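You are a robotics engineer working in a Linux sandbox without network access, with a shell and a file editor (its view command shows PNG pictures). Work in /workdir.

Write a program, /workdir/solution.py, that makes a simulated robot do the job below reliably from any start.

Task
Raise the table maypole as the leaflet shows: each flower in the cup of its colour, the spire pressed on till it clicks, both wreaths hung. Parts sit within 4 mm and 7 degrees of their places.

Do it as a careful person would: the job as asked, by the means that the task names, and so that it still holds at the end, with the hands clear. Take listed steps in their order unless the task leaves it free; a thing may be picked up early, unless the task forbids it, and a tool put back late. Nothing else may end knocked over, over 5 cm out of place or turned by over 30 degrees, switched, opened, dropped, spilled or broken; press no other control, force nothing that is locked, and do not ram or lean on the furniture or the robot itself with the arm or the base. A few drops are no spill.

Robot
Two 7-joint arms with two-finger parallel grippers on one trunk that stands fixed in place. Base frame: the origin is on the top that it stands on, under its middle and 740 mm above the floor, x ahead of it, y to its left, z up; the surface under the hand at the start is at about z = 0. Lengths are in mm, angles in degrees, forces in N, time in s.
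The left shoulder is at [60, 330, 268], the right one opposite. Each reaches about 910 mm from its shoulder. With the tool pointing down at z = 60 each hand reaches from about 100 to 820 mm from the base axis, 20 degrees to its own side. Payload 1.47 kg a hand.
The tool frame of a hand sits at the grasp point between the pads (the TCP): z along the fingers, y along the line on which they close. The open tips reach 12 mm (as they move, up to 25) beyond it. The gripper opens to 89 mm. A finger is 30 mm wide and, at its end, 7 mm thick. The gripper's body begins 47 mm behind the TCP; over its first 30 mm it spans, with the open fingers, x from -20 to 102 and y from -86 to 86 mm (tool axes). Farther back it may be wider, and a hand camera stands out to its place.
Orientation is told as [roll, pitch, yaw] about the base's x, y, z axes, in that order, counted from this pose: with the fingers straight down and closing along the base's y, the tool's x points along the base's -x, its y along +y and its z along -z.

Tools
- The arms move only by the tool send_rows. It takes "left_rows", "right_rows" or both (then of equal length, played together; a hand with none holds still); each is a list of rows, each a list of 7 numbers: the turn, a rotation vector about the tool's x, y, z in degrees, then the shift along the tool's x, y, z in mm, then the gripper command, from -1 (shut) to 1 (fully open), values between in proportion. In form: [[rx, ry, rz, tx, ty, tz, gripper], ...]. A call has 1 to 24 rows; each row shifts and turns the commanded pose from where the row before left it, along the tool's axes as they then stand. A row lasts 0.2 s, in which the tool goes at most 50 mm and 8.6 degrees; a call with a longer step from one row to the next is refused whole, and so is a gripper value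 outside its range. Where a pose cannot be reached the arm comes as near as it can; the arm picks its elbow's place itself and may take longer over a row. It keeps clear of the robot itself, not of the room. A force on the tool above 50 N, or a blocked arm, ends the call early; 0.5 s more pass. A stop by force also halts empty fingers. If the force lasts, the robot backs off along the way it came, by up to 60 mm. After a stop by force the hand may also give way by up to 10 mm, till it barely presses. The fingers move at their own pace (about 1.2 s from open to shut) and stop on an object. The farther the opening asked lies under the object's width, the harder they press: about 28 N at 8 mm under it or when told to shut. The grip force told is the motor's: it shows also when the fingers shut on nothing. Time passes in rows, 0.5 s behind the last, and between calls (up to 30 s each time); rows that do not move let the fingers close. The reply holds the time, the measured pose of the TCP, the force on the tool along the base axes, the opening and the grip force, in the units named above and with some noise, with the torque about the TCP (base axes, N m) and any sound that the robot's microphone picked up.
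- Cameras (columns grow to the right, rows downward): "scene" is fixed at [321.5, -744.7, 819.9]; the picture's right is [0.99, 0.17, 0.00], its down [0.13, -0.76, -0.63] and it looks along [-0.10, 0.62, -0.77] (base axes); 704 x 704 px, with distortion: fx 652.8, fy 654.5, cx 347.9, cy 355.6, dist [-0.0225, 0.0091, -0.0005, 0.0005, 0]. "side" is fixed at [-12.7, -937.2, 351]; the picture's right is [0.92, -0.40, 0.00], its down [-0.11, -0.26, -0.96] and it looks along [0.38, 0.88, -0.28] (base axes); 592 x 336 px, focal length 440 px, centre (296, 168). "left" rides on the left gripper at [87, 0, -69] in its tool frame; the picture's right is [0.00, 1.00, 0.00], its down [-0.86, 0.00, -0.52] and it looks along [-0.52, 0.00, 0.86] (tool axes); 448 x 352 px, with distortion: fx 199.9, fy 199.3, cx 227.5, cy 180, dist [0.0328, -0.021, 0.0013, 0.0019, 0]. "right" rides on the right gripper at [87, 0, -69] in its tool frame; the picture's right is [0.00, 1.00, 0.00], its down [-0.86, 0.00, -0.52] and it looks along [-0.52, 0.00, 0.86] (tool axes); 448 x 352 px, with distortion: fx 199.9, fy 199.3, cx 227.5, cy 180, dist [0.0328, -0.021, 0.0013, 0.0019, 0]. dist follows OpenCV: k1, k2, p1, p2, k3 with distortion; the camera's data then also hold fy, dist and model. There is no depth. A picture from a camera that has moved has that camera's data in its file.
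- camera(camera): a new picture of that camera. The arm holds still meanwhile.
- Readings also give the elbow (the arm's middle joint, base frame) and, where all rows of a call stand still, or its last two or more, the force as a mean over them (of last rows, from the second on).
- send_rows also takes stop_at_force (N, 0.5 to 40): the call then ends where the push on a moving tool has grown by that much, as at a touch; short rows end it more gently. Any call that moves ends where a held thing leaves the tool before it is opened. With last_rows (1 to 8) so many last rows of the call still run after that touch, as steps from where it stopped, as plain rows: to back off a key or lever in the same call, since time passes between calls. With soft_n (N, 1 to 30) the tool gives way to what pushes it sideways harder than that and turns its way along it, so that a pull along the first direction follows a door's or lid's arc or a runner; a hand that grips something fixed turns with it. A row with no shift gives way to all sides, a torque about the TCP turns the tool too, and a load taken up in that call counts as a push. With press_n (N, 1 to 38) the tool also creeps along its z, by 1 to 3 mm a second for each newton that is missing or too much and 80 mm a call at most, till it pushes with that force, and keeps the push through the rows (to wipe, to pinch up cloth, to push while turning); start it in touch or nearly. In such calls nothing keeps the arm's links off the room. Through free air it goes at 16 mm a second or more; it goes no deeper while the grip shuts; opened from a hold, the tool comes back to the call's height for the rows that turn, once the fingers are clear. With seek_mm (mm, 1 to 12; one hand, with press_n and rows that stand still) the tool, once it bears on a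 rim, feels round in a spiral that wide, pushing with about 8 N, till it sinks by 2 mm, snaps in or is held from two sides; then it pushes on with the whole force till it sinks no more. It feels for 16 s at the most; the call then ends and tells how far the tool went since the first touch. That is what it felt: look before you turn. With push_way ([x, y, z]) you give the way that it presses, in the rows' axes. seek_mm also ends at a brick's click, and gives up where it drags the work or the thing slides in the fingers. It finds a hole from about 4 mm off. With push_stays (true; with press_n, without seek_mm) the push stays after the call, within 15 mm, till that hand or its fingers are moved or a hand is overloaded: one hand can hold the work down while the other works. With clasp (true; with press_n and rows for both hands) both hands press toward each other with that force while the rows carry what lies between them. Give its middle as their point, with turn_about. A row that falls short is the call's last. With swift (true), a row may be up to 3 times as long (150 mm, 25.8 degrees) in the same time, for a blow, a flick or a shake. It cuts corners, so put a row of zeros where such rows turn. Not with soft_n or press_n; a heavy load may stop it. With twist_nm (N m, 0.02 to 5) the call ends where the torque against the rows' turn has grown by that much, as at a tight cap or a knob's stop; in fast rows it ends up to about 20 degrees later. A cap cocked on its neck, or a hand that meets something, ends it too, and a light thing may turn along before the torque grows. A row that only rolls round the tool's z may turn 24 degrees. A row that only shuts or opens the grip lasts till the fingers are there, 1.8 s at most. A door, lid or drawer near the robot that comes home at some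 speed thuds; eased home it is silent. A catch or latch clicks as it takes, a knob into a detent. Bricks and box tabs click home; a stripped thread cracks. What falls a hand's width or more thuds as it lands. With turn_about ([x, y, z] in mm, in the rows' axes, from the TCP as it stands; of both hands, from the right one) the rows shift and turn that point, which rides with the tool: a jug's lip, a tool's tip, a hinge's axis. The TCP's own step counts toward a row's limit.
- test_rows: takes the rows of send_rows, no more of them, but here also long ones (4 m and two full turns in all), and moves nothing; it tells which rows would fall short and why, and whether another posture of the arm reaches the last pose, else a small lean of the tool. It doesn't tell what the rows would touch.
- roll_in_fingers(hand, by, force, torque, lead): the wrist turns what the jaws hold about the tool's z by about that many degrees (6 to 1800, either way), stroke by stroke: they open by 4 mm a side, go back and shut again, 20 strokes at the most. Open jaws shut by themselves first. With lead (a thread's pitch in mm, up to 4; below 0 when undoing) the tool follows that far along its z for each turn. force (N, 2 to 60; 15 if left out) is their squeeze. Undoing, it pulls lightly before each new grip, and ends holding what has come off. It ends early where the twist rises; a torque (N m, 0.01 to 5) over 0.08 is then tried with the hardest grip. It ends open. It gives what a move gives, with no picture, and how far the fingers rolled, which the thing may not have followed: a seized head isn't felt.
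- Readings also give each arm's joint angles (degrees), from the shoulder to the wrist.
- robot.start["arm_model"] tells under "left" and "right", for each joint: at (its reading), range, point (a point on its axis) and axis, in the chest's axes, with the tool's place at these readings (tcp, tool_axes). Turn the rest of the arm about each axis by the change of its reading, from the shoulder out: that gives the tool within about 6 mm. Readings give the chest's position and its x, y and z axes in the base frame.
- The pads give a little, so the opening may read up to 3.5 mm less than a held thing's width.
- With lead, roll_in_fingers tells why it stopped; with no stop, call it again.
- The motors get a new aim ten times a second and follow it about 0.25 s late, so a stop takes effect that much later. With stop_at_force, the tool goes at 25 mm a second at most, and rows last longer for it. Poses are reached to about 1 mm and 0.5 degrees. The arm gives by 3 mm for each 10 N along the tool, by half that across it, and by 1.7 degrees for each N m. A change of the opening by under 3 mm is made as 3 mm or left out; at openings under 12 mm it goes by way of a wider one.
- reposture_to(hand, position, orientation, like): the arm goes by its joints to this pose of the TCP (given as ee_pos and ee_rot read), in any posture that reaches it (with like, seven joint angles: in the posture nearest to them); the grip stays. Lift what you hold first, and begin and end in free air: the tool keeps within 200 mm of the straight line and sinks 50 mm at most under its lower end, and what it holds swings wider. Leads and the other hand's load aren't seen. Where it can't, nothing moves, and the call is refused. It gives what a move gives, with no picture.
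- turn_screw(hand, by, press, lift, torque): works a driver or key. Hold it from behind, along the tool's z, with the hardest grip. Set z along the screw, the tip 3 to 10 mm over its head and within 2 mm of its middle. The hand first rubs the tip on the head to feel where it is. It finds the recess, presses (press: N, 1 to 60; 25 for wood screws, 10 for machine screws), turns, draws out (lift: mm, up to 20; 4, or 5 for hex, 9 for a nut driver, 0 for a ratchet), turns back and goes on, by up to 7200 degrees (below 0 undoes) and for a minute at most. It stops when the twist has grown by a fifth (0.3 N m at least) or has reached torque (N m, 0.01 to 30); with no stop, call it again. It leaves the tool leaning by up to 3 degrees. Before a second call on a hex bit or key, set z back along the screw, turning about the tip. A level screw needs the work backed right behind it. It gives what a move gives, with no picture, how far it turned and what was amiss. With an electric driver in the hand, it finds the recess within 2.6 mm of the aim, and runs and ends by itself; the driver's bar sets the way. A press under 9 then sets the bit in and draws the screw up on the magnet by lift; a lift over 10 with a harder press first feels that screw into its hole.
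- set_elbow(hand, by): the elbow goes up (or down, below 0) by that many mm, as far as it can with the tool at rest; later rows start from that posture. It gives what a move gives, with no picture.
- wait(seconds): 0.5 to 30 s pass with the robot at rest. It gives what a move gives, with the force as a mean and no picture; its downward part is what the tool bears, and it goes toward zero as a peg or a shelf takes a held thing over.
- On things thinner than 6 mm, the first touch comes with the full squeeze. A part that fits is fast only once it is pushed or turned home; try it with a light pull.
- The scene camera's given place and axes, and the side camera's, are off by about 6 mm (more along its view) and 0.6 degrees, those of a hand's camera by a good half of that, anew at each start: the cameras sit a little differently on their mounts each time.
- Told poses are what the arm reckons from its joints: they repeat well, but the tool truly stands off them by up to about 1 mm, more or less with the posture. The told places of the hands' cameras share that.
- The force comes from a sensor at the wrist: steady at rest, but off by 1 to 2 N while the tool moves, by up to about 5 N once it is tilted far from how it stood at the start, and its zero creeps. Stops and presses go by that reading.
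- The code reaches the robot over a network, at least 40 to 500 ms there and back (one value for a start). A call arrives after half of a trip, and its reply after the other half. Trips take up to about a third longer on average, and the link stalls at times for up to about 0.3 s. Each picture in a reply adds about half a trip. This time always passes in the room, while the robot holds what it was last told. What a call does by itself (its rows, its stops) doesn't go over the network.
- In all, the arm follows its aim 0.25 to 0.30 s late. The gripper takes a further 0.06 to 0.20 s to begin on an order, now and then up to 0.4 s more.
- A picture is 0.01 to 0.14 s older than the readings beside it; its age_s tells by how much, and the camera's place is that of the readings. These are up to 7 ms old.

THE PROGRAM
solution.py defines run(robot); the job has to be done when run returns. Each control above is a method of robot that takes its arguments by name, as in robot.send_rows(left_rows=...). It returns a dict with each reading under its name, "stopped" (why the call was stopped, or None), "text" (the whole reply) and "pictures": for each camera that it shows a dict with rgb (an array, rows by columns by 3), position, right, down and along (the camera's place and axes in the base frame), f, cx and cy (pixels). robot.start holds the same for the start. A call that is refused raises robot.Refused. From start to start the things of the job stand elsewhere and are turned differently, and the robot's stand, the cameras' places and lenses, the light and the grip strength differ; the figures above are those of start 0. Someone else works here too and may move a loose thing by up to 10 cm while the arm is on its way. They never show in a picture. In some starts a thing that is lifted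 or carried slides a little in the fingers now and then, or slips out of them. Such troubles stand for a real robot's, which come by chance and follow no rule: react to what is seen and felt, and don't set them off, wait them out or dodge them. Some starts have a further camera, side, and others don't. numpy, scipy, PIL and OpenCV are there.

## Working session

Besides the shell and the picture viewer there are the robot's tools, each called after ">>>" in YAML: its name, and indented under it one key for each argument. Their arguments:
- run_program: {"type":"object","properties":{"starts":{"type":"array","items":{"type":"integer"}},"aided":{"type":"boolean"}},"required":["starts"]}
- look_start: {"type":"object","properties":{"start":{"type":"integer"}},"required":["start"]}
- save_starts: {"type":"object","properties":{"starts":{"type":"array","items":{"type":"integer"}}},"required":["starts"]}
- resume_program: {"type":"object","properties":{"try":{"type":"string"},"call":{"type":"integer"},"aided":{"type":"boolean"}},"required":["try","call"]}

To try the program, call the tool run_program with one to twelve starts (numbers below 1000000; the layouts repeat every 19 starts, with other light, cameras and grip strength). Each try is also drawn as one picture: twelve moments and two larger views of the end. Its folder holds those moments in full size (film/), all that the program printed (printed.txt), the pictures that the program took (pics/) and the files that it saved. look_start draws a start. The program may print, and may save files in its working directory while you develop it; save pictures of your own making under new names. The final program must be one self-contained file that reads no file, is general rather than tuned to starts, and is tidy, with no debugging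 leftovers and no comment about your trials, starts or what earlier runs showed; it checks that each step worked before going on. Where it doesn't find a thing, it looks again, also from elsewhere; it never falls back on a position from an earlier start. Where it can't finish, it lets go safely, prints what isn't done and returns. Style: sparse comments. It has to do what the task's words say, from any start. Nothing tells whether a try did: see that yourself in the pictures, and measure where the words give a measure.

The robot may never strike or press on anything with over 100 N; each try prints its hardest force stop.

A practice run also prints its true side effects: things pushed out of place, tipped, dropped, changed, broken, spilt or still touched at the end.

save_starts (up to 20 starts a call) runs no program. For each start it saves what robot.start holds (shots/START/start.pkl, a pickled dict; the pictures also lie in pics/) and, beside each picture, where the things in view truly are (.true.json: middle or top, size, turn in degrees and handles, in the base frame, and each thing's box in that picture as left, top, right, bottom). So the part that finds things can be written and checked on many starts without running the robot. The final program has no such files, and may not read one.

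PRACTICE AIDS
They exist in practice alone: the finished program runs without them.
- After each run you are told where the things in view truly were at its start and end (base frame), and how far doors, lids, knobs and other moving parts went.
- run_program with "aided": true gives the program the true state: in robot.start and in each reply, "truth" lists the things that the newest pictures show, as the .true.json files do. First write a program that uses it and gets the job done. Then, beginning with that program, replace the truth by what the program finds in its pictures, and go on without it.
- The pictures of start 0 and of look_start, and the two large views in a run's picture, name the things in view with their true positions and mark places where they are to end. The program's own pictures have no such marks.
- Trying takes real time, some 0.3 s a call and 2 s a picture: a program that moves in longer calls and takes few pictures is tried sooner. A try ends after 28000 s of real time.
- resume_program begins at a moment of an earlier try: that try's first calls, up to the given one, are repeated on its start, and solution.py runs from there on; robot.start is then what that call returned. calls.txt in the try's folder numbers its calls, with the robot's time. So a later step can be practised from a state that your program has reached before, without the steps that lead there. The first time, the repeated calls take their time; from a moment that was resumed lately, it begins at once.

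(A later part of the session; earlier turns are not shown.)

```bash
cd /workdir; cat src/60_scene.py
```

```text
# ---------------------------------------------------------------- looking round

# Eye and target of the left hand's survey; the right hand's is its mirror image.
SURVEY = (((280, 420, 440), (330, 400, 0)), ((380, 300, 440), (470, 220, 0)), ((300, 140, 470), (520, -40, 50)),
          ((250, 240, 440), (200, 230, 0)), ((230, 90, 440), (90, 80, 0)))
# Bearing, distance and height of the eye from the foot, and the hand's yaw.
CALIBRATION = ((180, 70, 260, 0), (250, 70, 195, 70), (110, 70, 195, -70), (180, 130, 200, 0), (0, 30, 330, 0))
MOUNT_DOUBT = np.array([4, 4, 5, 0.4, 0.4, 0.4])
ARM_DOUBT = np.array([1.5, 1.5, 1.5, 0.15, 0.15, 0.15])


class Scene:
    """What is known of the table."""

    def __init__(self, rig):
        self.rig, self.stand = rig, stand_shape()
        self.leaflet, self.foot, self.flower_board, self.pole_board = Leaflet(), Foot(), FlowerBoard(), PoleBoard()
        self.flowers = [Flower(self.foot, c) for c in COLOURS]
        self.mast = Mast(self.foot)
        self.bar, self.spire = Crossbar(self.mast), Spire(self.mast)
        self.wreaths = [Wreath(self.bar, -1), Wreath(self.bar, 1)]
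        self.furniture = [self.leaflet, self.foot, self.flower_board, self.pole_board]
        self.stages = [self.flowers, [self.mast], [self.bar], [self.spire], self.wreaths]
        self.parts = sum(self.stages, [])

    def fixed(self, *but):
        return self.stand + [s for t in self.furniture if t not in but for s in t.solids()]

    def loose(self, *but):
        return [s for p in self.parts if p not in but and p.in_hand is None for s in p.solids()]

    def solids(self, *but):
        return self.fixed(*but) + self.loose(*but)

    def obstacles(self):
        """What the hands must keep off: also the room where things not yet found may stand."""
        if any(t.pose is None for t in self.furniture + self.parts):
            return self.solids() + [box(None, (150, TABLE[0][1]), TABLE[1], (0, 280 if self.leaflet.pose is None else 70))]
        return self.solids()

    def snap(self, arm):
        return View(self.rig.robot.camera(camera=arm.side)["pictures"][arm.side], arm)

    def look(self, arm, eyes, marks, yaws=range(0, 360, 30), spare=()):
        """A view of the marks from the best of the (cost, eye) that can be reached, or None."""
        solids, now = self.obstacles(), tool_vector(arm.aim)
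        arm.open_wide(solids)
        options = [(cost + c, T, []) for cost, eye in eyes for c, T in eye_poses(eye, np.atleast_2d(marks), yaws)]
        options.sort(key=lambda o: o[0] + 0.15 * np.linalg.norm(o[1][:3, 3] - now[:3]) + 0.3 * abs(wrap(tool_vector(o[1])[5] - now[5])))
        if options:
            gaps = hand_gap([T for _, T, _ in options], arm.width, solids + self.rig.other(arm).solids() + list(spare))
            options = [o for o, gap in zip(options, gaps) if gap > 18]
        for batch in (options[:16], options[16:136:4], options[136:400:8], options[18:400:10], options[400::20]):
            if arm.travel(batch, solids, rounds=2, spare=spare) is not None:
                return self.snap(arm)
        return None

    def look_at(self, arm, marks, count, far=175, rises=(50, 65), but=(), spare=()):
        """Views of the marks from places well apart, where as few as may be are hidden."""
        target, views = marks.mean(axis=0), []
        screens = self.solids(*but) + self.rig.other(arm).solids()
        rays = [put(turn(Z, a) @ turn(Y, -rise), X) for a in self.rig.dice.uniform(0, 20) + np.arange(0, 360, 20) for rise in rises]
        for back in (0, 80, 170):
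            hidden = [np.mean(hits(target + (far + back) * ray, marks, screens).min(axis=1) < 0.97) for ray in rays]
            while len(views) < count:
                eyes = []
                for ray, share in zip(rays, hidden):
                    parallax = min([90 - abs(90 - angle(ray, v.pose[:3, 3] - target)) for v in views], default=90)
                    if parallax > 20 and share < 0.8:
                        eyes.append((200 * share + 2.5 * max(0, 55 - parallax), target + (far + back) * ray))
                view = self.look(arm, eyes, marks, spare=spare)
                if view is None:
                    break
                views.append(view)
            if len(views) >= min(count, 2):
                break
        return views

    def park(self, *arms):
        for arm in arms:
            if not arm.park(self.obstacles()) and self.rig.other(arm).park(self.obstacles()):
                arm.park(self.obstacles())

    def survey(self, arm, jitter=0.0):
        self.park(self.rig.other(arm))
        views = []
        for eye, target in np.array(SURVEY) * (1, arm.sign, 1):
            eye, target = (p + self.rig.dice.normal(0, jitter, 3) * (1, 1, 0) for p in (eye, target))
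            views.append(self.look(arm, [(0, eye), (30, eye + (70, 0, 0))], target))
        return [v for v in views if v]

    def calibrate(self, arm):
        """Finds how the camera sits on the hand, from views of the foot with the hand turned different ways."""
        self.park(self.rig.other(arm))
        target, views = put(self.foot.pose, (0, 0, 30)), []
        for extra in (35, -10, 80):
            for bearing, out, height, yaw in CALIBRATION:
                eye = target + put(turn(Z, bearing + arm.sign * extra), (out, 0, height))
                views.append(self.look(arm, [(0, eye)], target, yaw + arm.sign * extra + np.array([0, 15, -15])))
            views = [v for v in views if v]
            guess = Guess(self.foot.shape, self.foot.pose, (6, 6, 0.01, 0.01, 0.01, 3))
            lens, = fit([guess], views, self.solids(self.foot), [(views, MOUNT_DOUBT)], (9, 6, 4, 2, 1, 1))
            if guess.match > 0.55 and len(views) >= 4:
                arm.lens, self.foot.pose = arm.lens @ lens, guess.pose
                return views
            self.find(self.foot, views, self.foot.middle())
        raise Trouble(f"the {arm.side} camera could not be calibrated")

    def find(self, thing, views, spot=None, radius=160.0, merit=0.22):
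        """Looks for the thing in the views and tells whether it is there."""
        guess = recognise(thing, views, self.solids(thing), spot, radius) if views else None
        if guess is None or guess.merit < merit:
            return False
        self.put_at(thing, thing.orient(guess.pose, views, self.solids(thing)))
        return True

    def trace(self, thing, views, spot=None):
        """Like find, but a faint trace of the thing is looked at from near by."""
        guess = recognise(thing, views, self.solids(thing), spot, 220) if views else None
        if guess is None or guess.merit < 0.06:
            return False
        marks = thing.marks(guess.pose)
        if guess.merit < 0.3:
            arm = self.free_arms(marks[0])[0]
            self.park(self.rig.other(arm))
            views = self.look_at(arm, marks, 3, 190 + 0.25 * np.ptp(marks, axis=0).max(), but=[thing])
        return self.find(thing, views, marks.mean(axis=0), 60, 0.25)

    def align(self, thing, views, doubt, reaches=(4, 2, 1, 1)):
        guess = Guess(thing.looks, thing.pose, doubt)
        fit([guess], views, self.solids(thing), reaches=reaches)
        thing.pose = guess.pose

    def put_at(self, thing, pose):
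        """Notes a new pose; what is seated on the thing goes along."""
        for part in self.parts:
            if part.seated and part.base is thing:
                self.put_at(part, pose @ inv(thing.pose) @ part.pose)
        thing.pose = pose

    def explore(self):
        arms, views = (self.rig.right, self.rig.left), []
        for arm in arms:
            arm.move(shift(z=max(0, 335 - arm.aim[2, 3])) @ arm.aim)
        for jitter in (0, 50, 70):
            views += [v for arm in arms for v in self.survey(arm, jitter)]
            if all([self.find(thing, views, merit=0.15) for thing in self.furniture]):
                break
        else:
            raise Trouble("not found: " + ", ".join(t.name for t in self.furniture if t.pose is None))
        for arm in arms[::-1]:
            views += self.calibrate(arm)
        for thing in (self.leaflet, self.flower_board, self.pole_board):
            self.align(thing, views, np.array(FLAT) * thing.doubt + 0.01, thing.reaches)
        for part, (_, T) in zip([self.mast, self.bar] + self.wreaths, self.pole_board.load):
            part.pose = self.pole_board.pose @ T
        for part in [self.spire] + self.flowers:
            self.find(part, views)
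        for part in self.parts:
            if part.pose is None:
                with contextlib.suppress(Trouble):
                    self.hunt(part)

    def free_arms(self, point):
        """The hands that hold nothing, the better placed first."""
        arms = [arm for arm in (self.rig.left, self.rig.right) if arm.load is None]
        return sorted(arms, key=lambda arm: -arm.sign * (point[1] + 100))

    def hunt(self, thing, spot=None):
        """Looks for a thing that is not where it was: round the spot, then all over the table."""
        arms, views = self.free_arms(Y * 300 if spot is None else spot), []
        if thing is not self.foot:
            thing.pose = None
        if spot is not None:
            self.park(self.rig.other(arms[0]))
            views = self.look_at(arms[0], circle(90, 20, 8, spot[:2]), 3, 340, (60, 75))
            if self.trace(thing, views, spot):
                return
        for jitter, arm in itertools.product((20, 70), arms):
            views += self.survey(arm, jitter)
            if self.trace(thing, views):
                return
        raise Trouble(f"the {thing.name} was not found")

    def inspect(self, arm, part):
        """Measures a loose part from near by, and sees whether the others are still where they were."""
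        for _ in range(3):
            self.park(self.rig.other(arm))
            spot, marks = part.middle(), part.marks()
            views = self.look_at(arm, marks, 3, 160 + 0.25 * np.ptp(marks, axis=0).max(), but=[part])
            if len(views) < 2:
                return False
            if not self.find(part, views, spot, 40, 0.3):
                self.hunt(part, spot)
            elif np.linalg.norm(part.middle() - spot) < 40:
                break
        else:
            return False
        self.align(self.flower_board, views, (1.5, 1.5, 0.01, 0.01, 0.01, 0.4))
        for other in self.parts:
            if other is not part and not other.seated and other.pose is not None:
                guess = Guess(other.shape, other.pose, (2, 2, 1, 2, 2, 5))
                fit([guess], views, self.solids(other), reaches=(4, 2))
                if guess.total > 60 and guess.match < 0.25:
                    self.find(other, views, other.middle(), 130, 0.3)
        return True

    def regain(self, arm, views, part):
        """Finds a held part that may have slid in the fingers."""
        pads, others, guesses = arm.pose @ shift(z=15), self.solids(part), []
        slack, pivot = [([v], ARM_DOUBT) for v in views if v.arm is not arm], put(inv(part.in_hand), (0, 0, 15))
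        for x, z, swing in [(0, 0, 0)] + [(*p[:2], swing) for p in circle(7, 0, 4) for swing in (-16, -6, 6, 16)]:
            guesses.append(Guess(part.shape, pads @ shift(x, 0, z) @ turn(Y, swing) @ inv(pads) @ part.pose, (4, 1, 4, 2, 8, 2), pivot, arm.pose))
            fit(guesses[-1:], views, others, slack, (6, 4, 2, 1))
        best = max(guesses, key=lambda guess: guess.match)
        if best.match > max(0.35, guesses[0].match + 0.04):
            part.pose = best.pose
        elif guesses[0].match > 0.35:
            part.pose = guesses[0].pose
        part.pose = part.orient(part.pose, views, others)

    def refit(self, arm, views, *parts):
        """Measures the foot, the pole as far as it stands and the parts, as this arm reckons; returns their guesses."""
        slack = [([v], ARM_DOUBT) for v in views if v.arm is not arm]
        pole = [p for p in (self.mast, self.bar, self.spire) if p.seated]
        things = list(dict.fromkeys([self.foot, *pole, *parts]))
        others = self.solids(*things)
        if pole:
            shape = [s for p in pole for s in placed(p.shape, inv(self.mast.pose) @ p.pose)]
            whole = Guess(shape, self.mast.pose, (0.5, 0.5, 0.2, 3, 3, 3), pivot=(0, 0, 10))
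            foot = Guess(self.foot.shape, self.foot.pose, (2, 2, 0.2, 0.01, 0.01, 1.5))
            fit([whole, foot], views, others + [s for p in parts if p not in pole for s in p.solids()], slack, (14, 9, 5, 3))
            if foot.match > 0.35:
                self.put_at(self.foot, foot.pose)
            if whole.match > 0.3:
                self.put_at(self.mast, whole.pose)
        guesses = {}
        for thing in things:
            if thing is self.foot:
                guesses[thing] = Guess(thing.shape, thing.pose, (2, 2, 0.2, 0.03, 0.03, 1.5))
            elif thing.seated:
                thing.settle()
                guesses[thing] = Guess(thing.shape, thing.pose, thing.play, thing.pivot)
            else:
                doubt = (2, 1, 3, 2, 4, 2) if slack else (1.5, 1, 0.1, 0.2, 0.2, 1)
                guesses[thing] = Guess(thing.shape, thing.pose, doubt, put(inv(thing.in_hand), (0, 0, 15)), arm.pose)
        fit(list(guesses.values()), views, others, slack, (6, 4, 2.5, 1.5, 1, 1))
        for thing, guess in guesses.items():
            if guess.match > 0.35:
                self.put_at(thing, guess.pose)
        return guesses

    def review(self):
        """Measures the maypole as far as it is built; what is not at its site no longer counts as seated."""
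        seated = [p for p in self.parts if p.seated]
        arm = self.free_arms(self.foot.middle())[0]
        for _ in range(3):
            self.park(self.rig.other(arm))
            marks = np.vstack([t.marks() for t in [self.foot] + seated])
            views = self.look_at(arm, marks, 4, 190 + 0.4 * np.ptp(marks[:, 2]), (30, 42, 55), [self.foot] + seated)
            guesses = self.refit(arm, views, *seated)
            if guesses[self.foot].match > 0.4:
                break
            self.hunt(self.foot, self.foot.middle())
        else:
            raise Trouble("the foot could not be measured")
        borne = {p.base for p in seated if guesses[p].total > 40 and guesses[p].match > 0.45}
        for part in seated:
            gone = guesses[part].total > 40 and guesses[part].match < 0.25 and part not in borne
            part.seated = part.base.seated and not gone and part.is_in()
```

```bash
cd /workdir; ls runs/020_start16 | head -20; cat src/95_log.py; cat lg.sh; grep -n "test_rows" runs/020_start16/calls.txt | sed -n 60,64p | cut -c1-300; wc -l runs/020_start16/calls.txt
```

```text
calls.txt
film
film.png
log.txt
pics
printed.txt
snaps.pkl
solution.py


import pickle, time, traceback
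np.set_printoptions(precision=1, suppress=True, linewidth=200)
LOG, SNAPS, TRUTH, STATE = open('log.txt', 'w'), [], [], {}
CENTRE = {Flower: (0, 0, 23), Mast: (0, 0, 102.5), Crossbar: (0, 0, -9.5), Spire: (0, 0, 41), Wreath: (0, 0, 0), Foot: (0, 0, 21.5)}
def log(*a):
    print('%5.0f %4.0f #%d' % (STATE.get('t', 0), time.process_time(), STATE.get('n', 0)), *a, file=LOG, flush=True)
def err(p):
    if p.pose is None or type(p) not in CENTRE: return ''
    c = put(p.pose, CENTRE[type(p)]); w = p.name.split()
    ts = [t for t in TRUTH if all(k in t['name'] for k in w) and 'board' not in t['name'] and 'centre' in t]
    if not ts: return '%s@%s' % (p.name, c)
    t = min(ts, key=lambda t: np.linalg.norm(c - t['centre']))
    return '%s@%s err%s tilt %.1f/%s yaw %.0f/%s' % (p.name, np.round(c), c - t['centre'], angle(p.pose[:3, 2], Z), t.get('tilt'), heading(p.pose[:3, 0]), t.get('yaw'))
def hook(cls, name, after):
    f = getattr(cls, name)
    def g(self, *a, **k):
        try: r = f(self, *a, **k)
        except Trouble as e:
            if not hasattr(e, 'told'): log('TROUBLE in', name, e); e.told = 1
            raise
        after(self, r, *a, **k); return r
    setattr(cls, name, g)
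class Tap:
    def __init__(s, r): s.r = r; s.start = r.start; s.Refused = r.Refused
    def __getattr__(s, n):
        def f(**k):
            STATE['n'] = STATE.get('n', 0) + 1
            d = getattr(s.r, n)(**k)
            if 'time' in d: STATE['t'] = d['time']
            if n == 'camera':
                TRUTH[:] = d.get('truth', []); STATE['pic'] = d['pictures'][k['camera']]
            if d.get('heard'): log('   heard', d['heard'])
            if d.get('stopped') and 'stop_at_force' not in k or 'left the' in str(d.get('stopped')): log('   stopped', n, d['stopped'])
            if n == 'reposture_to': log('   reposture', k['hand'])
            return d
        return f
def snapped(s, v, arm):
    v.index = len(SNAPS); g = s.rig
    SNAPS.append(dict(side=arm.side, pic=STATE['pic'], joints=(g.left.joints, g.right.joints), poses=(g.left.pose, g.right.pose), widths=(g.left.width, g.right.width),
                      lens=(g.left.lens, g.right.lens), things=[(t.pose, getattr(t, 'seated', None), getattr(t, 'in_hand', None)) for t in s.furniture + s.parts], truth=list(TRUTH)))
ids = lambda vs: [v.index for v in vs]
hook(Scene, 'snap', snapped)
hook(Scene, 'look', lambda s, r, arm, eyes, target, *a, **k: r or log('   no look', arm.side, len(eyes), np.mean(np.atleast_2d(target), axis=0)))
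hook(Scene, 'calibrate', lambda s, r, arm: log('calib', arm.side, ids(r), arm.lens[:3, 3], turn_of(arm.lens), err(s.foot)))
_rec = recognise
def recognise(thing, views, *a):
    g = _rec(thing, views, *a); STATE['g'] = g; return g
hook(Scene, 'find', lambda s, r, t, vs, *a, **k: log('find', t.name, r, ids(vs)[-4:], STATE['g'] and '%.2f %.2f' % (STATE['g'].merit, STATE['g'].match), err(t) or t.pose is not None and (t.pose[:2, 3], round(heading(t.pose[:3, 0])))))
hook(Scene, 'refit', lambda s, r, arm, vs, *p: [log('  refit', ids(vs), '%.2f/%d' % (g.match, g.total), err(t), np.array(apart(g.first, g.pose))) for t, g in r.items()])
hook(Job, 'plan_grip', lambda s, r, arm, p, *a: log('grip', arm.side, r and (round(r[1].cost), r[1].width, r[1].opening, tool_vector(r[1].pose), put(inv(r[1].pose), p.middle()))))
hook(Job, 'grasp', lambda s, r, arm, p, *a: log('took', r, p.name, arm.width, arm.joints))
hook(Job, 'push_home', lambda s, r, arm, st, *a: log('  push', r, tool_vector(st[-1]), arm.pose[:3, 3] - st[-1][:3, 3], arm.force))
def off(p, site=None):
    site = p.site() if site is None else site
    M = inv(site) @ p.pose @ inv(p.seat(site)); return M[:3, 3], turn_of(M)
hook(Job, 'measure', lambda s, r, arm, *a: log('  miss', r, *off(arm.load)))
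hook(Scene, 'regain', lambda s, r, arm, vs, p: log('  regain', (inv(arm.pose) @ p.pose - p.in_hand)[:3, 3], apart(arm.pose @ p.in_hand, p.pose)[1]))
hook(Scene, 'review', lambda s, r: log('REVIEW', *['%s%s%.0f' % (p.name[:3], np.round(off(p, p.true_site())[0]).astype(int), p.miss(p.true_site())[1]) for p in s.parts if p.seated]))
hook(Job, 'confirm', lambda s, r, arm, p: log('DONE', p.name, *off(p)))
hook(Job, 'straighten', lambda s, r, arm: log('  straighten', arm.force))
hook(Job, 'true_up', lambda s, r, p: log('TRUED', p.name))
hook(Arm, 'creep', lambda s, r, goal, *a: log('   creep', r, s.pose[:3, 3] - goal[:3, 3]))
hook(Job, 'lay_aside', lambda s, r, arm: log('LAID ASIDE', arm.pose[:3, 3]))
hook(Arm, 'retrace', lambda s, r, *a: log('   retrace', s.side, r))
hook(Arm, 'press', lambda s, r, way, force, **k: log('   press', force, k, s.pose[:3, 3], s.force))
for n in ('work',): hook(Job, n, lambda *a, **k: None)
_run = run
def run(robot):
    try: _run(Tap(robot))
    except Exception: log(traceback.format_exc()); raise
    finally: pickle.dump(SNAPS, open('snaps.pkl', 'wb'))
#!/bin/bash
# usage: lg.sh RUN [pattern]
for d in runs/$1*; do echo "== $d $(tail -1 $d/log.txt | cut -c1-18)"; grep -E "${2:-TROUBLE|REVIEW|TRUED|LAID|heard|stopped|Error|False \[[0-9]+,|no look|retrace}" $d/log.txt | cut -c1-${3:-260}; done
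217:217 382.8 s test_rows
220:220 390.4 s test_rows
221:221 391.0 s test_rows
222:222 391.7 s test_rows
223:223 392.3 s test_rows
1170 runs/020_start16/calls.txt
```

```bash
cd /workdir; grep -nE "grip |creep|TROUBLE|took" runs/020_start16/log.txt | sed -n 20,50p | cut -c1-200; echo; grep -nE "grip |creep|TROUBLE|took" runs/020_start17/log.txt | grep -B3 -A3 TROUBLE | head -30 | cut -c1-200
```

```text
87:  469  133 #272 grip left (0, 25.5, np.float64(39.5), array([412. , 303.8,  61.3,   0. ,   0.5, -54. ]), array([-0. , -0. , 22.8]))
88:  494  133 #278    creep False [0.2 0.  0.6]
89:  498  133 #280 took True orange flower 24.8 [-58.8 -25.   63.4 148.1  30.5  48.4 106.8]
93:  510  134 #287    creep False [ 0.  -0.1  0.4]
94:  520  134 #293    creep False [0.2 0.2 0.2]
95:  533  134 #301    creep False [-0.8  0.6  0.3]
104:  561  140 #322 grip left (48, 25.5, np.float64(39.5), array([ 35.1, 228.6,  50. ,  36.5, -15.4,  67.1]), array([ 7.3, -0. , 20.2]))
105:  662  140 #341    creep False [-0.6 -0.3 53.9]
106:  667  140 #344 TROUBLE in grasp the fingers missed the pink flower
117:  739  150 #385 grip left None
119:  750  153 #388 grip left None
120:  750  153 #388 took False red flower 88.8 [ -24.3  -22.8   -2.9  124.3   -1.2   78.6 -136.7]
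122:  767  156 #397 grip right None
124:  781  158 #401 grip right None
125:  781  158 #401 took False red flower 88.8 [ -24.   -23.    -3.3  124.4   -1.2   78.4 -136.6]
127:  801  161 #412 grip left (387, 8.4, np.float64(22.4), array([271.5, 326. ,  52.2, -21. ,  15.9,  17.6]), array([-7. , 11.5, 30. ]))
128:  820  161 #418    creep False [0.1 0.4 0.4]
130:  823  161 #420 TROUBLE in grasp the red flower slipped from the fingers
139:  867  170 #448 grip left (59, 25.5, np.float64(39.5), array([ 34.9, 228.5,  50. ,  36.7, -15.5,  66.9]), array([ 7.3,  0. , 20.2]))
140:  959  171 #467    creep False [ 1.4  0.8 54.4]
141:  965  171 #470 TROUBLE in grasp the fingers missed the pink flower
151: 1016  179 #501 grip left None
153: 1033  181 #505 grip left None
154: 1033  181 #505 took False red flower 88.8 [ -24.   -22.9   -3.2  124.2   -1.3   78.5 -136.6]
156: 1050  185 #514 grip right None
157: 1062  187 #517 grip right None
158: 1062  187 #517 took False red flower 88.8 [  -5.3  -24.3  -18.3  124.3   -7.7   79.1 -130.5]
160: 1076  193 #530 grip left (401, 6.2, np.float64(13.2), array([286.6, 283.5,  50.9,  17.9,  40.1, 156. ]), array([ 4.9,  0. , 31.4]))
161: 1104  193 #536    creep False [-0.  -0.7 -0.1]
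162: 1108  193 #538 took True red flower 6.8 [ -2.5   4.1  19.4 137.9  -6.1  82.   -3.5]
165: 1139  197 #555 grip left (192, 25.5, np.float64(39.5), array([367.8, 203.3,  40.6,  25.4, -25.2,  45.2]), array([ 1.7,  0. , 25.2]))

58:  341  112 #201    creep False [ 0.  -0.6  0. ]
67:  374  118 #221 grip left (48, 25.5, np.float64(39.5), array([ 174.4,  357.7,   58.9,  -28.8,   26.8, -133.4]), array([ 7.3, -0. , 20.2]))
68:  450  118 #236    creep False [ 0.1 -0.2 41.1]
69:  455  118 #239 TROUBLE in grasp the fingers missed the red flower
76:  489  125 #262 grip left (0, 25.5, np.float64(39.5), array([307.3, 158.5,  61.8,   0.2,  -0.1,  60. ]), array([ 0. ,  0. , 22.8]))
77:  509  125 #268    creep False [ 0.3 -0.3  0.6]
78:  513  125 #270 took True purple flower 25.2 [  5.9 -26.7  30.5 159.2  18.6  45.7 -99.5]
--
118:  713  138 #395    creep False [ 0.2 -0.1 -0.3]
127:  739  144 #416 grip left (86, 25.5, np.float64(39.5), array([177.9, 350.3,  62.7,  11.9,  51.3, 167.2]), array([13.9, -0. , 21. ]))
128:  804  144 #430    creep False [-2.2 -0.9 31.3]
129:  808  144 #433 TROUBLE in grasp the fingers missed the red flower
139:  848  152 #459 grip left (61, 25.5, np.float64(39.5), array([176.8, 350.8,  59. ,   9.5,  39. , 166.9]), array([ 7.3,  0. , 20.2]))
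140:  874  152 #466    creep False [-0.2  0.4 -0.9]
141:  878  152 #468 took True red flower 25.2 [ -2.6 -24.1   6.4 162.4  -4.9  81.   -8. ]
--
347: 1444  213 #793    creep False [ 0.3  0.4 -0.3]
348: 1446  213 #794 took True crossbar 18.1 [ -1.6 -19.   51.8 130.4  20.2  62.5 -77.7]
349: 1451  213 #797    creep False [-0.2 -0.4 -0.4]
366: 1475  217 #813 TROUBLE in work a part has come off
```

```bash
cd /workdir; cat src/50_parts.py
```

```text
# ---------------------------------------------------------------- the things on the table

FLAT, UPRIGHT, LYING = (1, 1, 0, 0, 0, 1), (1, 1, 1, 0.05, 0.05, 1), (1, 1, 1, 0.35, 0.35, 1)


def lattice(xs, ys, zs):
    return np.array(list(itertools.product(xs, ys, zs)), float)


def circle(radius, z, count=6, at=(0, 0)):
    a = np.arange(count) * 2 * np.pi / count
    return np.column_stack([at[0] + radius * np.cos(a), at[1] + radius * np.sin(a), np.full(count, z)])


class Thing:
    """A probe is a colour, a weight and points that show it; a rest is a way to lie, and what is then free."""
    patch, yaw_step, rests = 0, 10, [(np.eye(4), FLAT)]
    spins, doubt, reaches = (0,), (8, 8, 8, 4, 4, 4), (9, 6, 4, 3)
    pose = None

    @property
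    def looks(self):
        return self.shape

    def hints(self):
        """Poses to try besides those of its rests."""
        return []

    def orient(self, pose, views, others):
        """Chooses between poses that have nearly the same outline."""
        return pose

    def solids(self):
        return [] if self.pose is None else placed(self.shape, self.pose)

    def marks(self, pose=None):
        return put(self.pose if pose is None else pose, np.vstack([points for _, weight, points in self.probes if weight > 0]))

    def middle(self):
        return self.marks().mean(axis=0)


class Leaflet(Thing):
    name, shape, heights = "leaflet", leaflet_shape(), (30, 80, 130)
    looks = shape[:1]
    probes = [("paper", 1, put(shape[0].T, lattice(np.linspace(-200, 200, 5), [-4], np.linspace(-144, 144, 4)))),
              ("paper", -0.3, put(shape[0].T, lattice(np.linspace(-200, 200, 5), [-4], (-168, 168)))),
              ("paper", -0.3, put(shape[0].T, lattice((-224, 224), [-4], np.linspace(-144, 144, 4))))]


class FlowerBoard(Thing):
    name, shape, heights = "flower board", flower_board_shape(), (23,)
    looks = shape[1:]
    probes = [("pale", 0.8, lattice((-108, -75, -45, -15, 15, 45, 75, 108), (-117, -103, -47, -33), [23])),
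              ("pale", -0.3, lattice((-124, 124), (-110, -40), [23])),
              ("pale", -0.3, lattice((-90, 0, 90), (-90, -60, -20), [23])),
              ("board", 0.2, lattice((-100, 0, 100), (60, 130), [9]))]


class Foot(Thing):
    name, shape, heights = "foot", foot_shape(), (32,)
    reaches, seated = (8, 4, 2, 1), True
    probes = [(c, 0.1, circle(7, CUP_TOP, 4, cup_at(c))) for c in COLOURS[1:] + COLOURS[:1]] + [("moss", 0.3, circle(32, 20, 7))]


class Part(Thing):
    """A part goes to its site on its base by the steps of its route, which are offsets in the site's frame."""
    patch, yaw_step, heights = 45, 20, (8, 18, 30, 44, 58, 72)
    doubt, reaches = (4, 4, 4, 8, 8, 20), (5, 3, 1.5, 1)
    # Where on the pads a part may lie: across them and along them.
    offsets = [(x, z) for x in (0, -5, 5, -9, 9) for z in (11.5, 14, 16.5, 19, 21, 22.3)]
    # How it may move when seated: mm and degrees, about its pivot.
    play, pivot = (1, 1, 1, 2.5, 2.5, 4), (0, 0, 8)
    seated, in_hand, width, home, tries = False, None, 0.0, None, 0

    def __init__(self, base):
        self.base = base

    def site(self, base=None):
        """Its place on its base, as that stands or in the given pose."""
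        return self.site_on(self.base.pose if base is None else base)

    def true_site(self):
        """Its place when the pole stands true to the foot."""
        return self.site(self.base.true_site() if isinstance(self.base, Part) else None)

    def seat(self, site):
        return min(self.seats, key=lambda seat: apart(site @ seat, self.pose)[1])

    def miss(self, site):
        """How far its middle lies from where it would be at the site, and by how much it is turned."""
        goal = site @ self.seat(site)
        twist = turn_of(inv(goal) @ self.pose) * (1, 1, len(self.seats) < 12)
        return np.linalg.norm(put(goal @ inv(self.pose), self.middle()) - self.middle()), np.linalg.norm(twist)

    def settle(self):
        """Sets its pose back on its seat, turned as it is."""
        site = self.site()
        self.pose = frame(put(site @ self.seat(site), self.pivot) - self.pose[:3, :3] @ self.pivot, self.pose[:3, :3])

    def is_near(self, site, distance, degrees):
        return self.pose is not None and np.all(np.array(self.miss(site)) < (distance, degrees))

    def is_in(self):
        """Whether it is on its seat, however it leans there."""
        site = self.site()
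        gap = np.linalg.norm(put(site @ self.seat(site), self.pivot) - put(self.pose, self.pivot))
        return gap < 6 and self.miss(site)[1] < 32

    def hints(self):
        poses = [self.pose] + ([self.site() @ self.seats[0]] if self.base.seated and self.tries else [])
        return [pose for pose in poses if pose is not None]

    def up(self):
        return self.pose[2, :3]

    def closing_lines(self, step):
        """Turns about a rod's own axis that put y level, or at every step if it stands."""
        if abs(self.up()[2]) > 0.85:
            return [turn(Z, 90 + a) for a in range(0, 360, step)]
        return [turn(Z, heading(self.up()) + a) for a in (0, 180)]

    def end_holds(self, height):
        """Holds from above that close along a lying rod's axis."""
        top = self.up() * (1, 1, 0)
        return [along((0, 0, height), top, np.cross(way, top)) for way in (Z, -Z) if abs(self.up()[2]) < 0.5]

    def grips(self):
        """For each hold its width and the choice of (cost, tool pose in the part's frame)."""
        for cost, hold, width, offsets in self.holds():
            if (self.pose @ hold)[2, 2] > 0.45:
                yield width, [(cost + 1.5 * abs(x - offsets[0][0]) + 3 * abs(z - offsets[0][1]),
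                               hold @ frame(R=DOWN) @ shift(-x, 0, -z)) for x, z in offsets]

    def lie(self, in_hand):
        """How it is turned when laid aside."""
        return frame(R=self.home[:3, :3])

    def balls(self, T):
        points = np.concatenate([s.edges[::max(1, len(s.edges) // 24), 0] for s in self.shape])
        points = put(T, points[::max(1, len(points) // 70)])
        return np.column_stack([points, np.ones(len(points))])


class Flower(Part):
    spins, route = (0, 20, 40), [(0, 0, 28), (0, 0, 15.5)]
    rests = [(np.eye(4), UPRIGHT), (turn(Y, 76), LYING), (turn(Y, 180), UPRIGHT)]
    seats = [turn(Z, a) for a in range(0, 360, 60)]

    def __init__(self, base, colour):
        super().__init__(base)
        self.name, self.colour, self.shape = colour + " flower", colour, flower_shape(colour)
        self.probes = [(colour, 0.7, circle(9, 41)), ("green", 0.3, lattice([0], [0], (3, 9, 15, 21, 27)))]

    def site_on(self, base):
        return base @ shift(*cup_at(self.colour), CUP_FLOOR)

    def lie(self, in_hand):
        if self.home[2, 2] > -0.85:
            return super().lie(in_hand)
        return turn(Y, 76) @ turn(Z, -heading(in_hand[2, :3]))

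    def holds(self):
        for line, side in itertools.product(self.closing_lines(60), (1, -1)):
            for lean in (0, 20, 40, 52, 64, 76, 92, 108, 122)[side < 0:]:
                yield 1.2 * lean + 200 * (lean > 80), shift(z=40.5) @ line @ turn(Y, side * lean), 25.5, self.offsets
            yield 300, shift(z=15) @ line @ turn(Y, side * 76), 6.2, [(0, 19), (0, 21)]
            for lean in (128, 120, 136):
                yield 300 + abs(lean - 128), shift(z=12) @ line @ turn(Y, side * lean), 6.2, [(-side * 7, 19)]
        for hold, lean in itertools.product(self.end_holds(40.7), (0, -22, 22, -44, 44)):
            yield 350 + abs(lean), hold @ turn(Y, lean), 8.4, [(x, 30) for x in (0, -7, 7)]


class Mast(Part):
    name, shape, yaw_step = "mast", mast_shape(), 10
    spins, route = (0, 45, 90, 135), [(0, 0, 36), (0, 0, 24)]
    play = (1, 1, 0.3, 2, 2, 1.5)
    rests = [(turn(Y, 90), LYING)]
    seats = [np.eye(4), turn(Z, 180)]
    probes = [("green", 0.75, lattice((-4, 4), [0], np.linspace(27, 172, 8))),
              ("pale", 0.25, lattice([0], [0], (5, 12, 19, 181, 188)))]

    def site_on(self, base):
        return base @ shift(z=CUP_FLOOR)

    def holds(self):
        for h, line, lean in itertools.product((100, 75, 125), self.closing_lines(30), (-55, 55, -70, 70, -85, 85)):
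            yield abs(h - 100) + abs(lean) - 55, shift(z=h) @ line @ turn(Y, lean), 16.0, self.offsets


class Crossbar(Part):
    name, shape, yaw_step = "crossbar", crossbar_shape(), 10
    doubt, route = (4, 4, 4, 10, 6, 6), [(0, 0, 38), (0, 0, 18)]
    rests = [(turn(X, roll), LYING) for roll in (0, 90, 180, 270)]
    seats = [np.eye(4)]
    probes = [("green", 0.75, lattice(np.linspace(-91, 91, 8), (-5, 5), [8])),
              ("gold", 0.25, lattice((-HOOK_OUT, HOOK_OUT), [10], (-8, -18, -28)))]

    def site_on(self, base):
        facing = base[:3, 0] @ self.base.base.pose[:3, 0]
        return base @ turn(Z, 0 if facing > 0 else 180) @ shift(z=SHOULDER)

    def orient(self, pose, views, others):
        """End for end it differs only in the side that the hooks hang from."""
        def shown(T):
            points, seen = put(T, lattice((-HOOK_OUT, HOOK_OUT), [10], range(-32, 13, 4))), []
            for view in views:
                pixels = view.project(points)
                free = hits(view.pose[:3, 3], points, placed(self.shape[:1], T) + others + view.blockers).min(axis=1) > 1
                columns, rows = np.round(pixels[free & view.inside(pixels)]).astype(int).T
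                seen += list(cv2.dilate(view.likeness("gold"), np.ones((3, 3)))[rows, columns])
            return sum(seen) / (len(seen) + 5) + 0.2 * (self.pose is not None and apart(T, self.pose)[1] < 45)

        return max((pose, pose @ turn(Z, 180)), key=shown)

    def holds(self):
        for x, roll, flip, lean in itertools.product((0, -48, 48), (0, 90, 270), (0, 180), (0, -30, 30)):
            if x or not roll:
                hold = shift(x, 0, BAR_HEIGHT / 2) @ turn(X, roll) @ turn(Z, flip) @ turn(Y, lean)
                yield abs(x) + abs(lean), hold, 16.0 if roll else 17.5, self.offsets[2:]


class Spire(Part):
    name, shape = "spire", spire_shape()
    play, route = (1, 1, 1.5, 1, 1, 0), [(0, 0, 26), (0, 0, 15)]
    rests = [(turn(Y, 87), LYING), (np.eye(4), UPRIGHT)]
    seats = [turn(Z, a) for a in range(0, 360, 20)]
    probes = [("green", 0.6, lattice((-3, 3), [0], (3, 15, 27, 39, 51))),
              ("gold", 0.4, np.vstack([circle(6, 66, 4), (0, 0, 75)]))]

    def site_on(self, base):
        return base @ shift(z=PIN_FOOT)

    def settle(self):
        self.pose = self.site()

    def holds(self):
        for line, lean in itertools.product(self.closing_lines(30), (-60, 60, -74, 74, -87, 87)):
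            for cost, h, width in ((0, 30, 14.7), (20, 20, 14.7), (120, 65, 21.4)):
                yield cost + abs(lean) - 60, shift(z=h) @ line @ turn(Y, lean), width, self.offsets
        for hold in self.end_holds(SPIRE_LENGTH / 2):
            yield 350, hold, SPIRE_LENGTH, [(x, z) for x in (0, -6, 6) for z in (11.5, 13)]


class Wreath(Part):
    name, shape = "wreath", wreath_shape()
    doubt, route = (4, 4, 4, 10, 10, 0), [(0, -35, 12), (0, 0, 12)]
    play, pivot = (2, 2, 2, 3, 3, 3), (0, 0, 0)
    rests = [(turn(X, 90), LYING), (np.eye(4), LYING)]
    seats = [turn(X, flip) @ turn(Z, a) for flip in (90, -90) for a in range(0, 360, 10)]
    probes = [("green", 1, circle(WREATH_RING, 0, 10)), ("green", -0.3, circle(4, 0, 3))]

    def __init__(self, base, end):
        super().__init__(base)
        self.end = end

    def site_on(self, base):
        return level(base @ shift(self.end * HOOK_OUT, 0, HOOK_FLOOR)) @ shift(z=WREATH_TUBE - WREATH_RING - 1)

    def holds(self):
        if abs(self.up()[2]) < 0.7:
            for face, side, lean in itertools.product((Z, -Z), (-26, 26), (0, -20, 20)):
                top = self.up() * (1, 1, 0)
                yield abs(lean), along((0, 0, 0), top, np.cross(face, top)) @ turn(Y, lean), 11.5, [(side, 27)]
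        else:
            for yaw, lean in itertools.product(range(0, 360, 30), (0, -18, 18, -40, 40)):
                hold = turn(X, 90 - 90 * np.sign(self.up()[2])) @ turn(Z, yaw) @ turn(Y, lean)
                yield abs(lean), hold, 56.0, [(x, z) for x in (0, -8, 8, -12, 12) for z in (16.5, 18, 19)]


class PoleBoard(Thing):
    name, shape, heights, patch = "pole board", pole_board_shape(), (25, 45, 62), 45
    load = [(Mast, along((-99.5, -69, 25), X, Z)), (Crossbar, shift(z=54)),
            (Wreath, shift(-55, 90, 37) @ turn(X, 90)), (Wreath, shift(55, 90, 37) @ turn(X, 90))]
    looks = [s for kind, T in load for s in placed(kind.shape, T)]
    probes = [("green", 1, np.vstack([put(T, kind.probes[0][2][::3]) for kind, T in load])),
              ("green", -0.3, lattice((0, -110, 110), [90], (25, 45)))]
```

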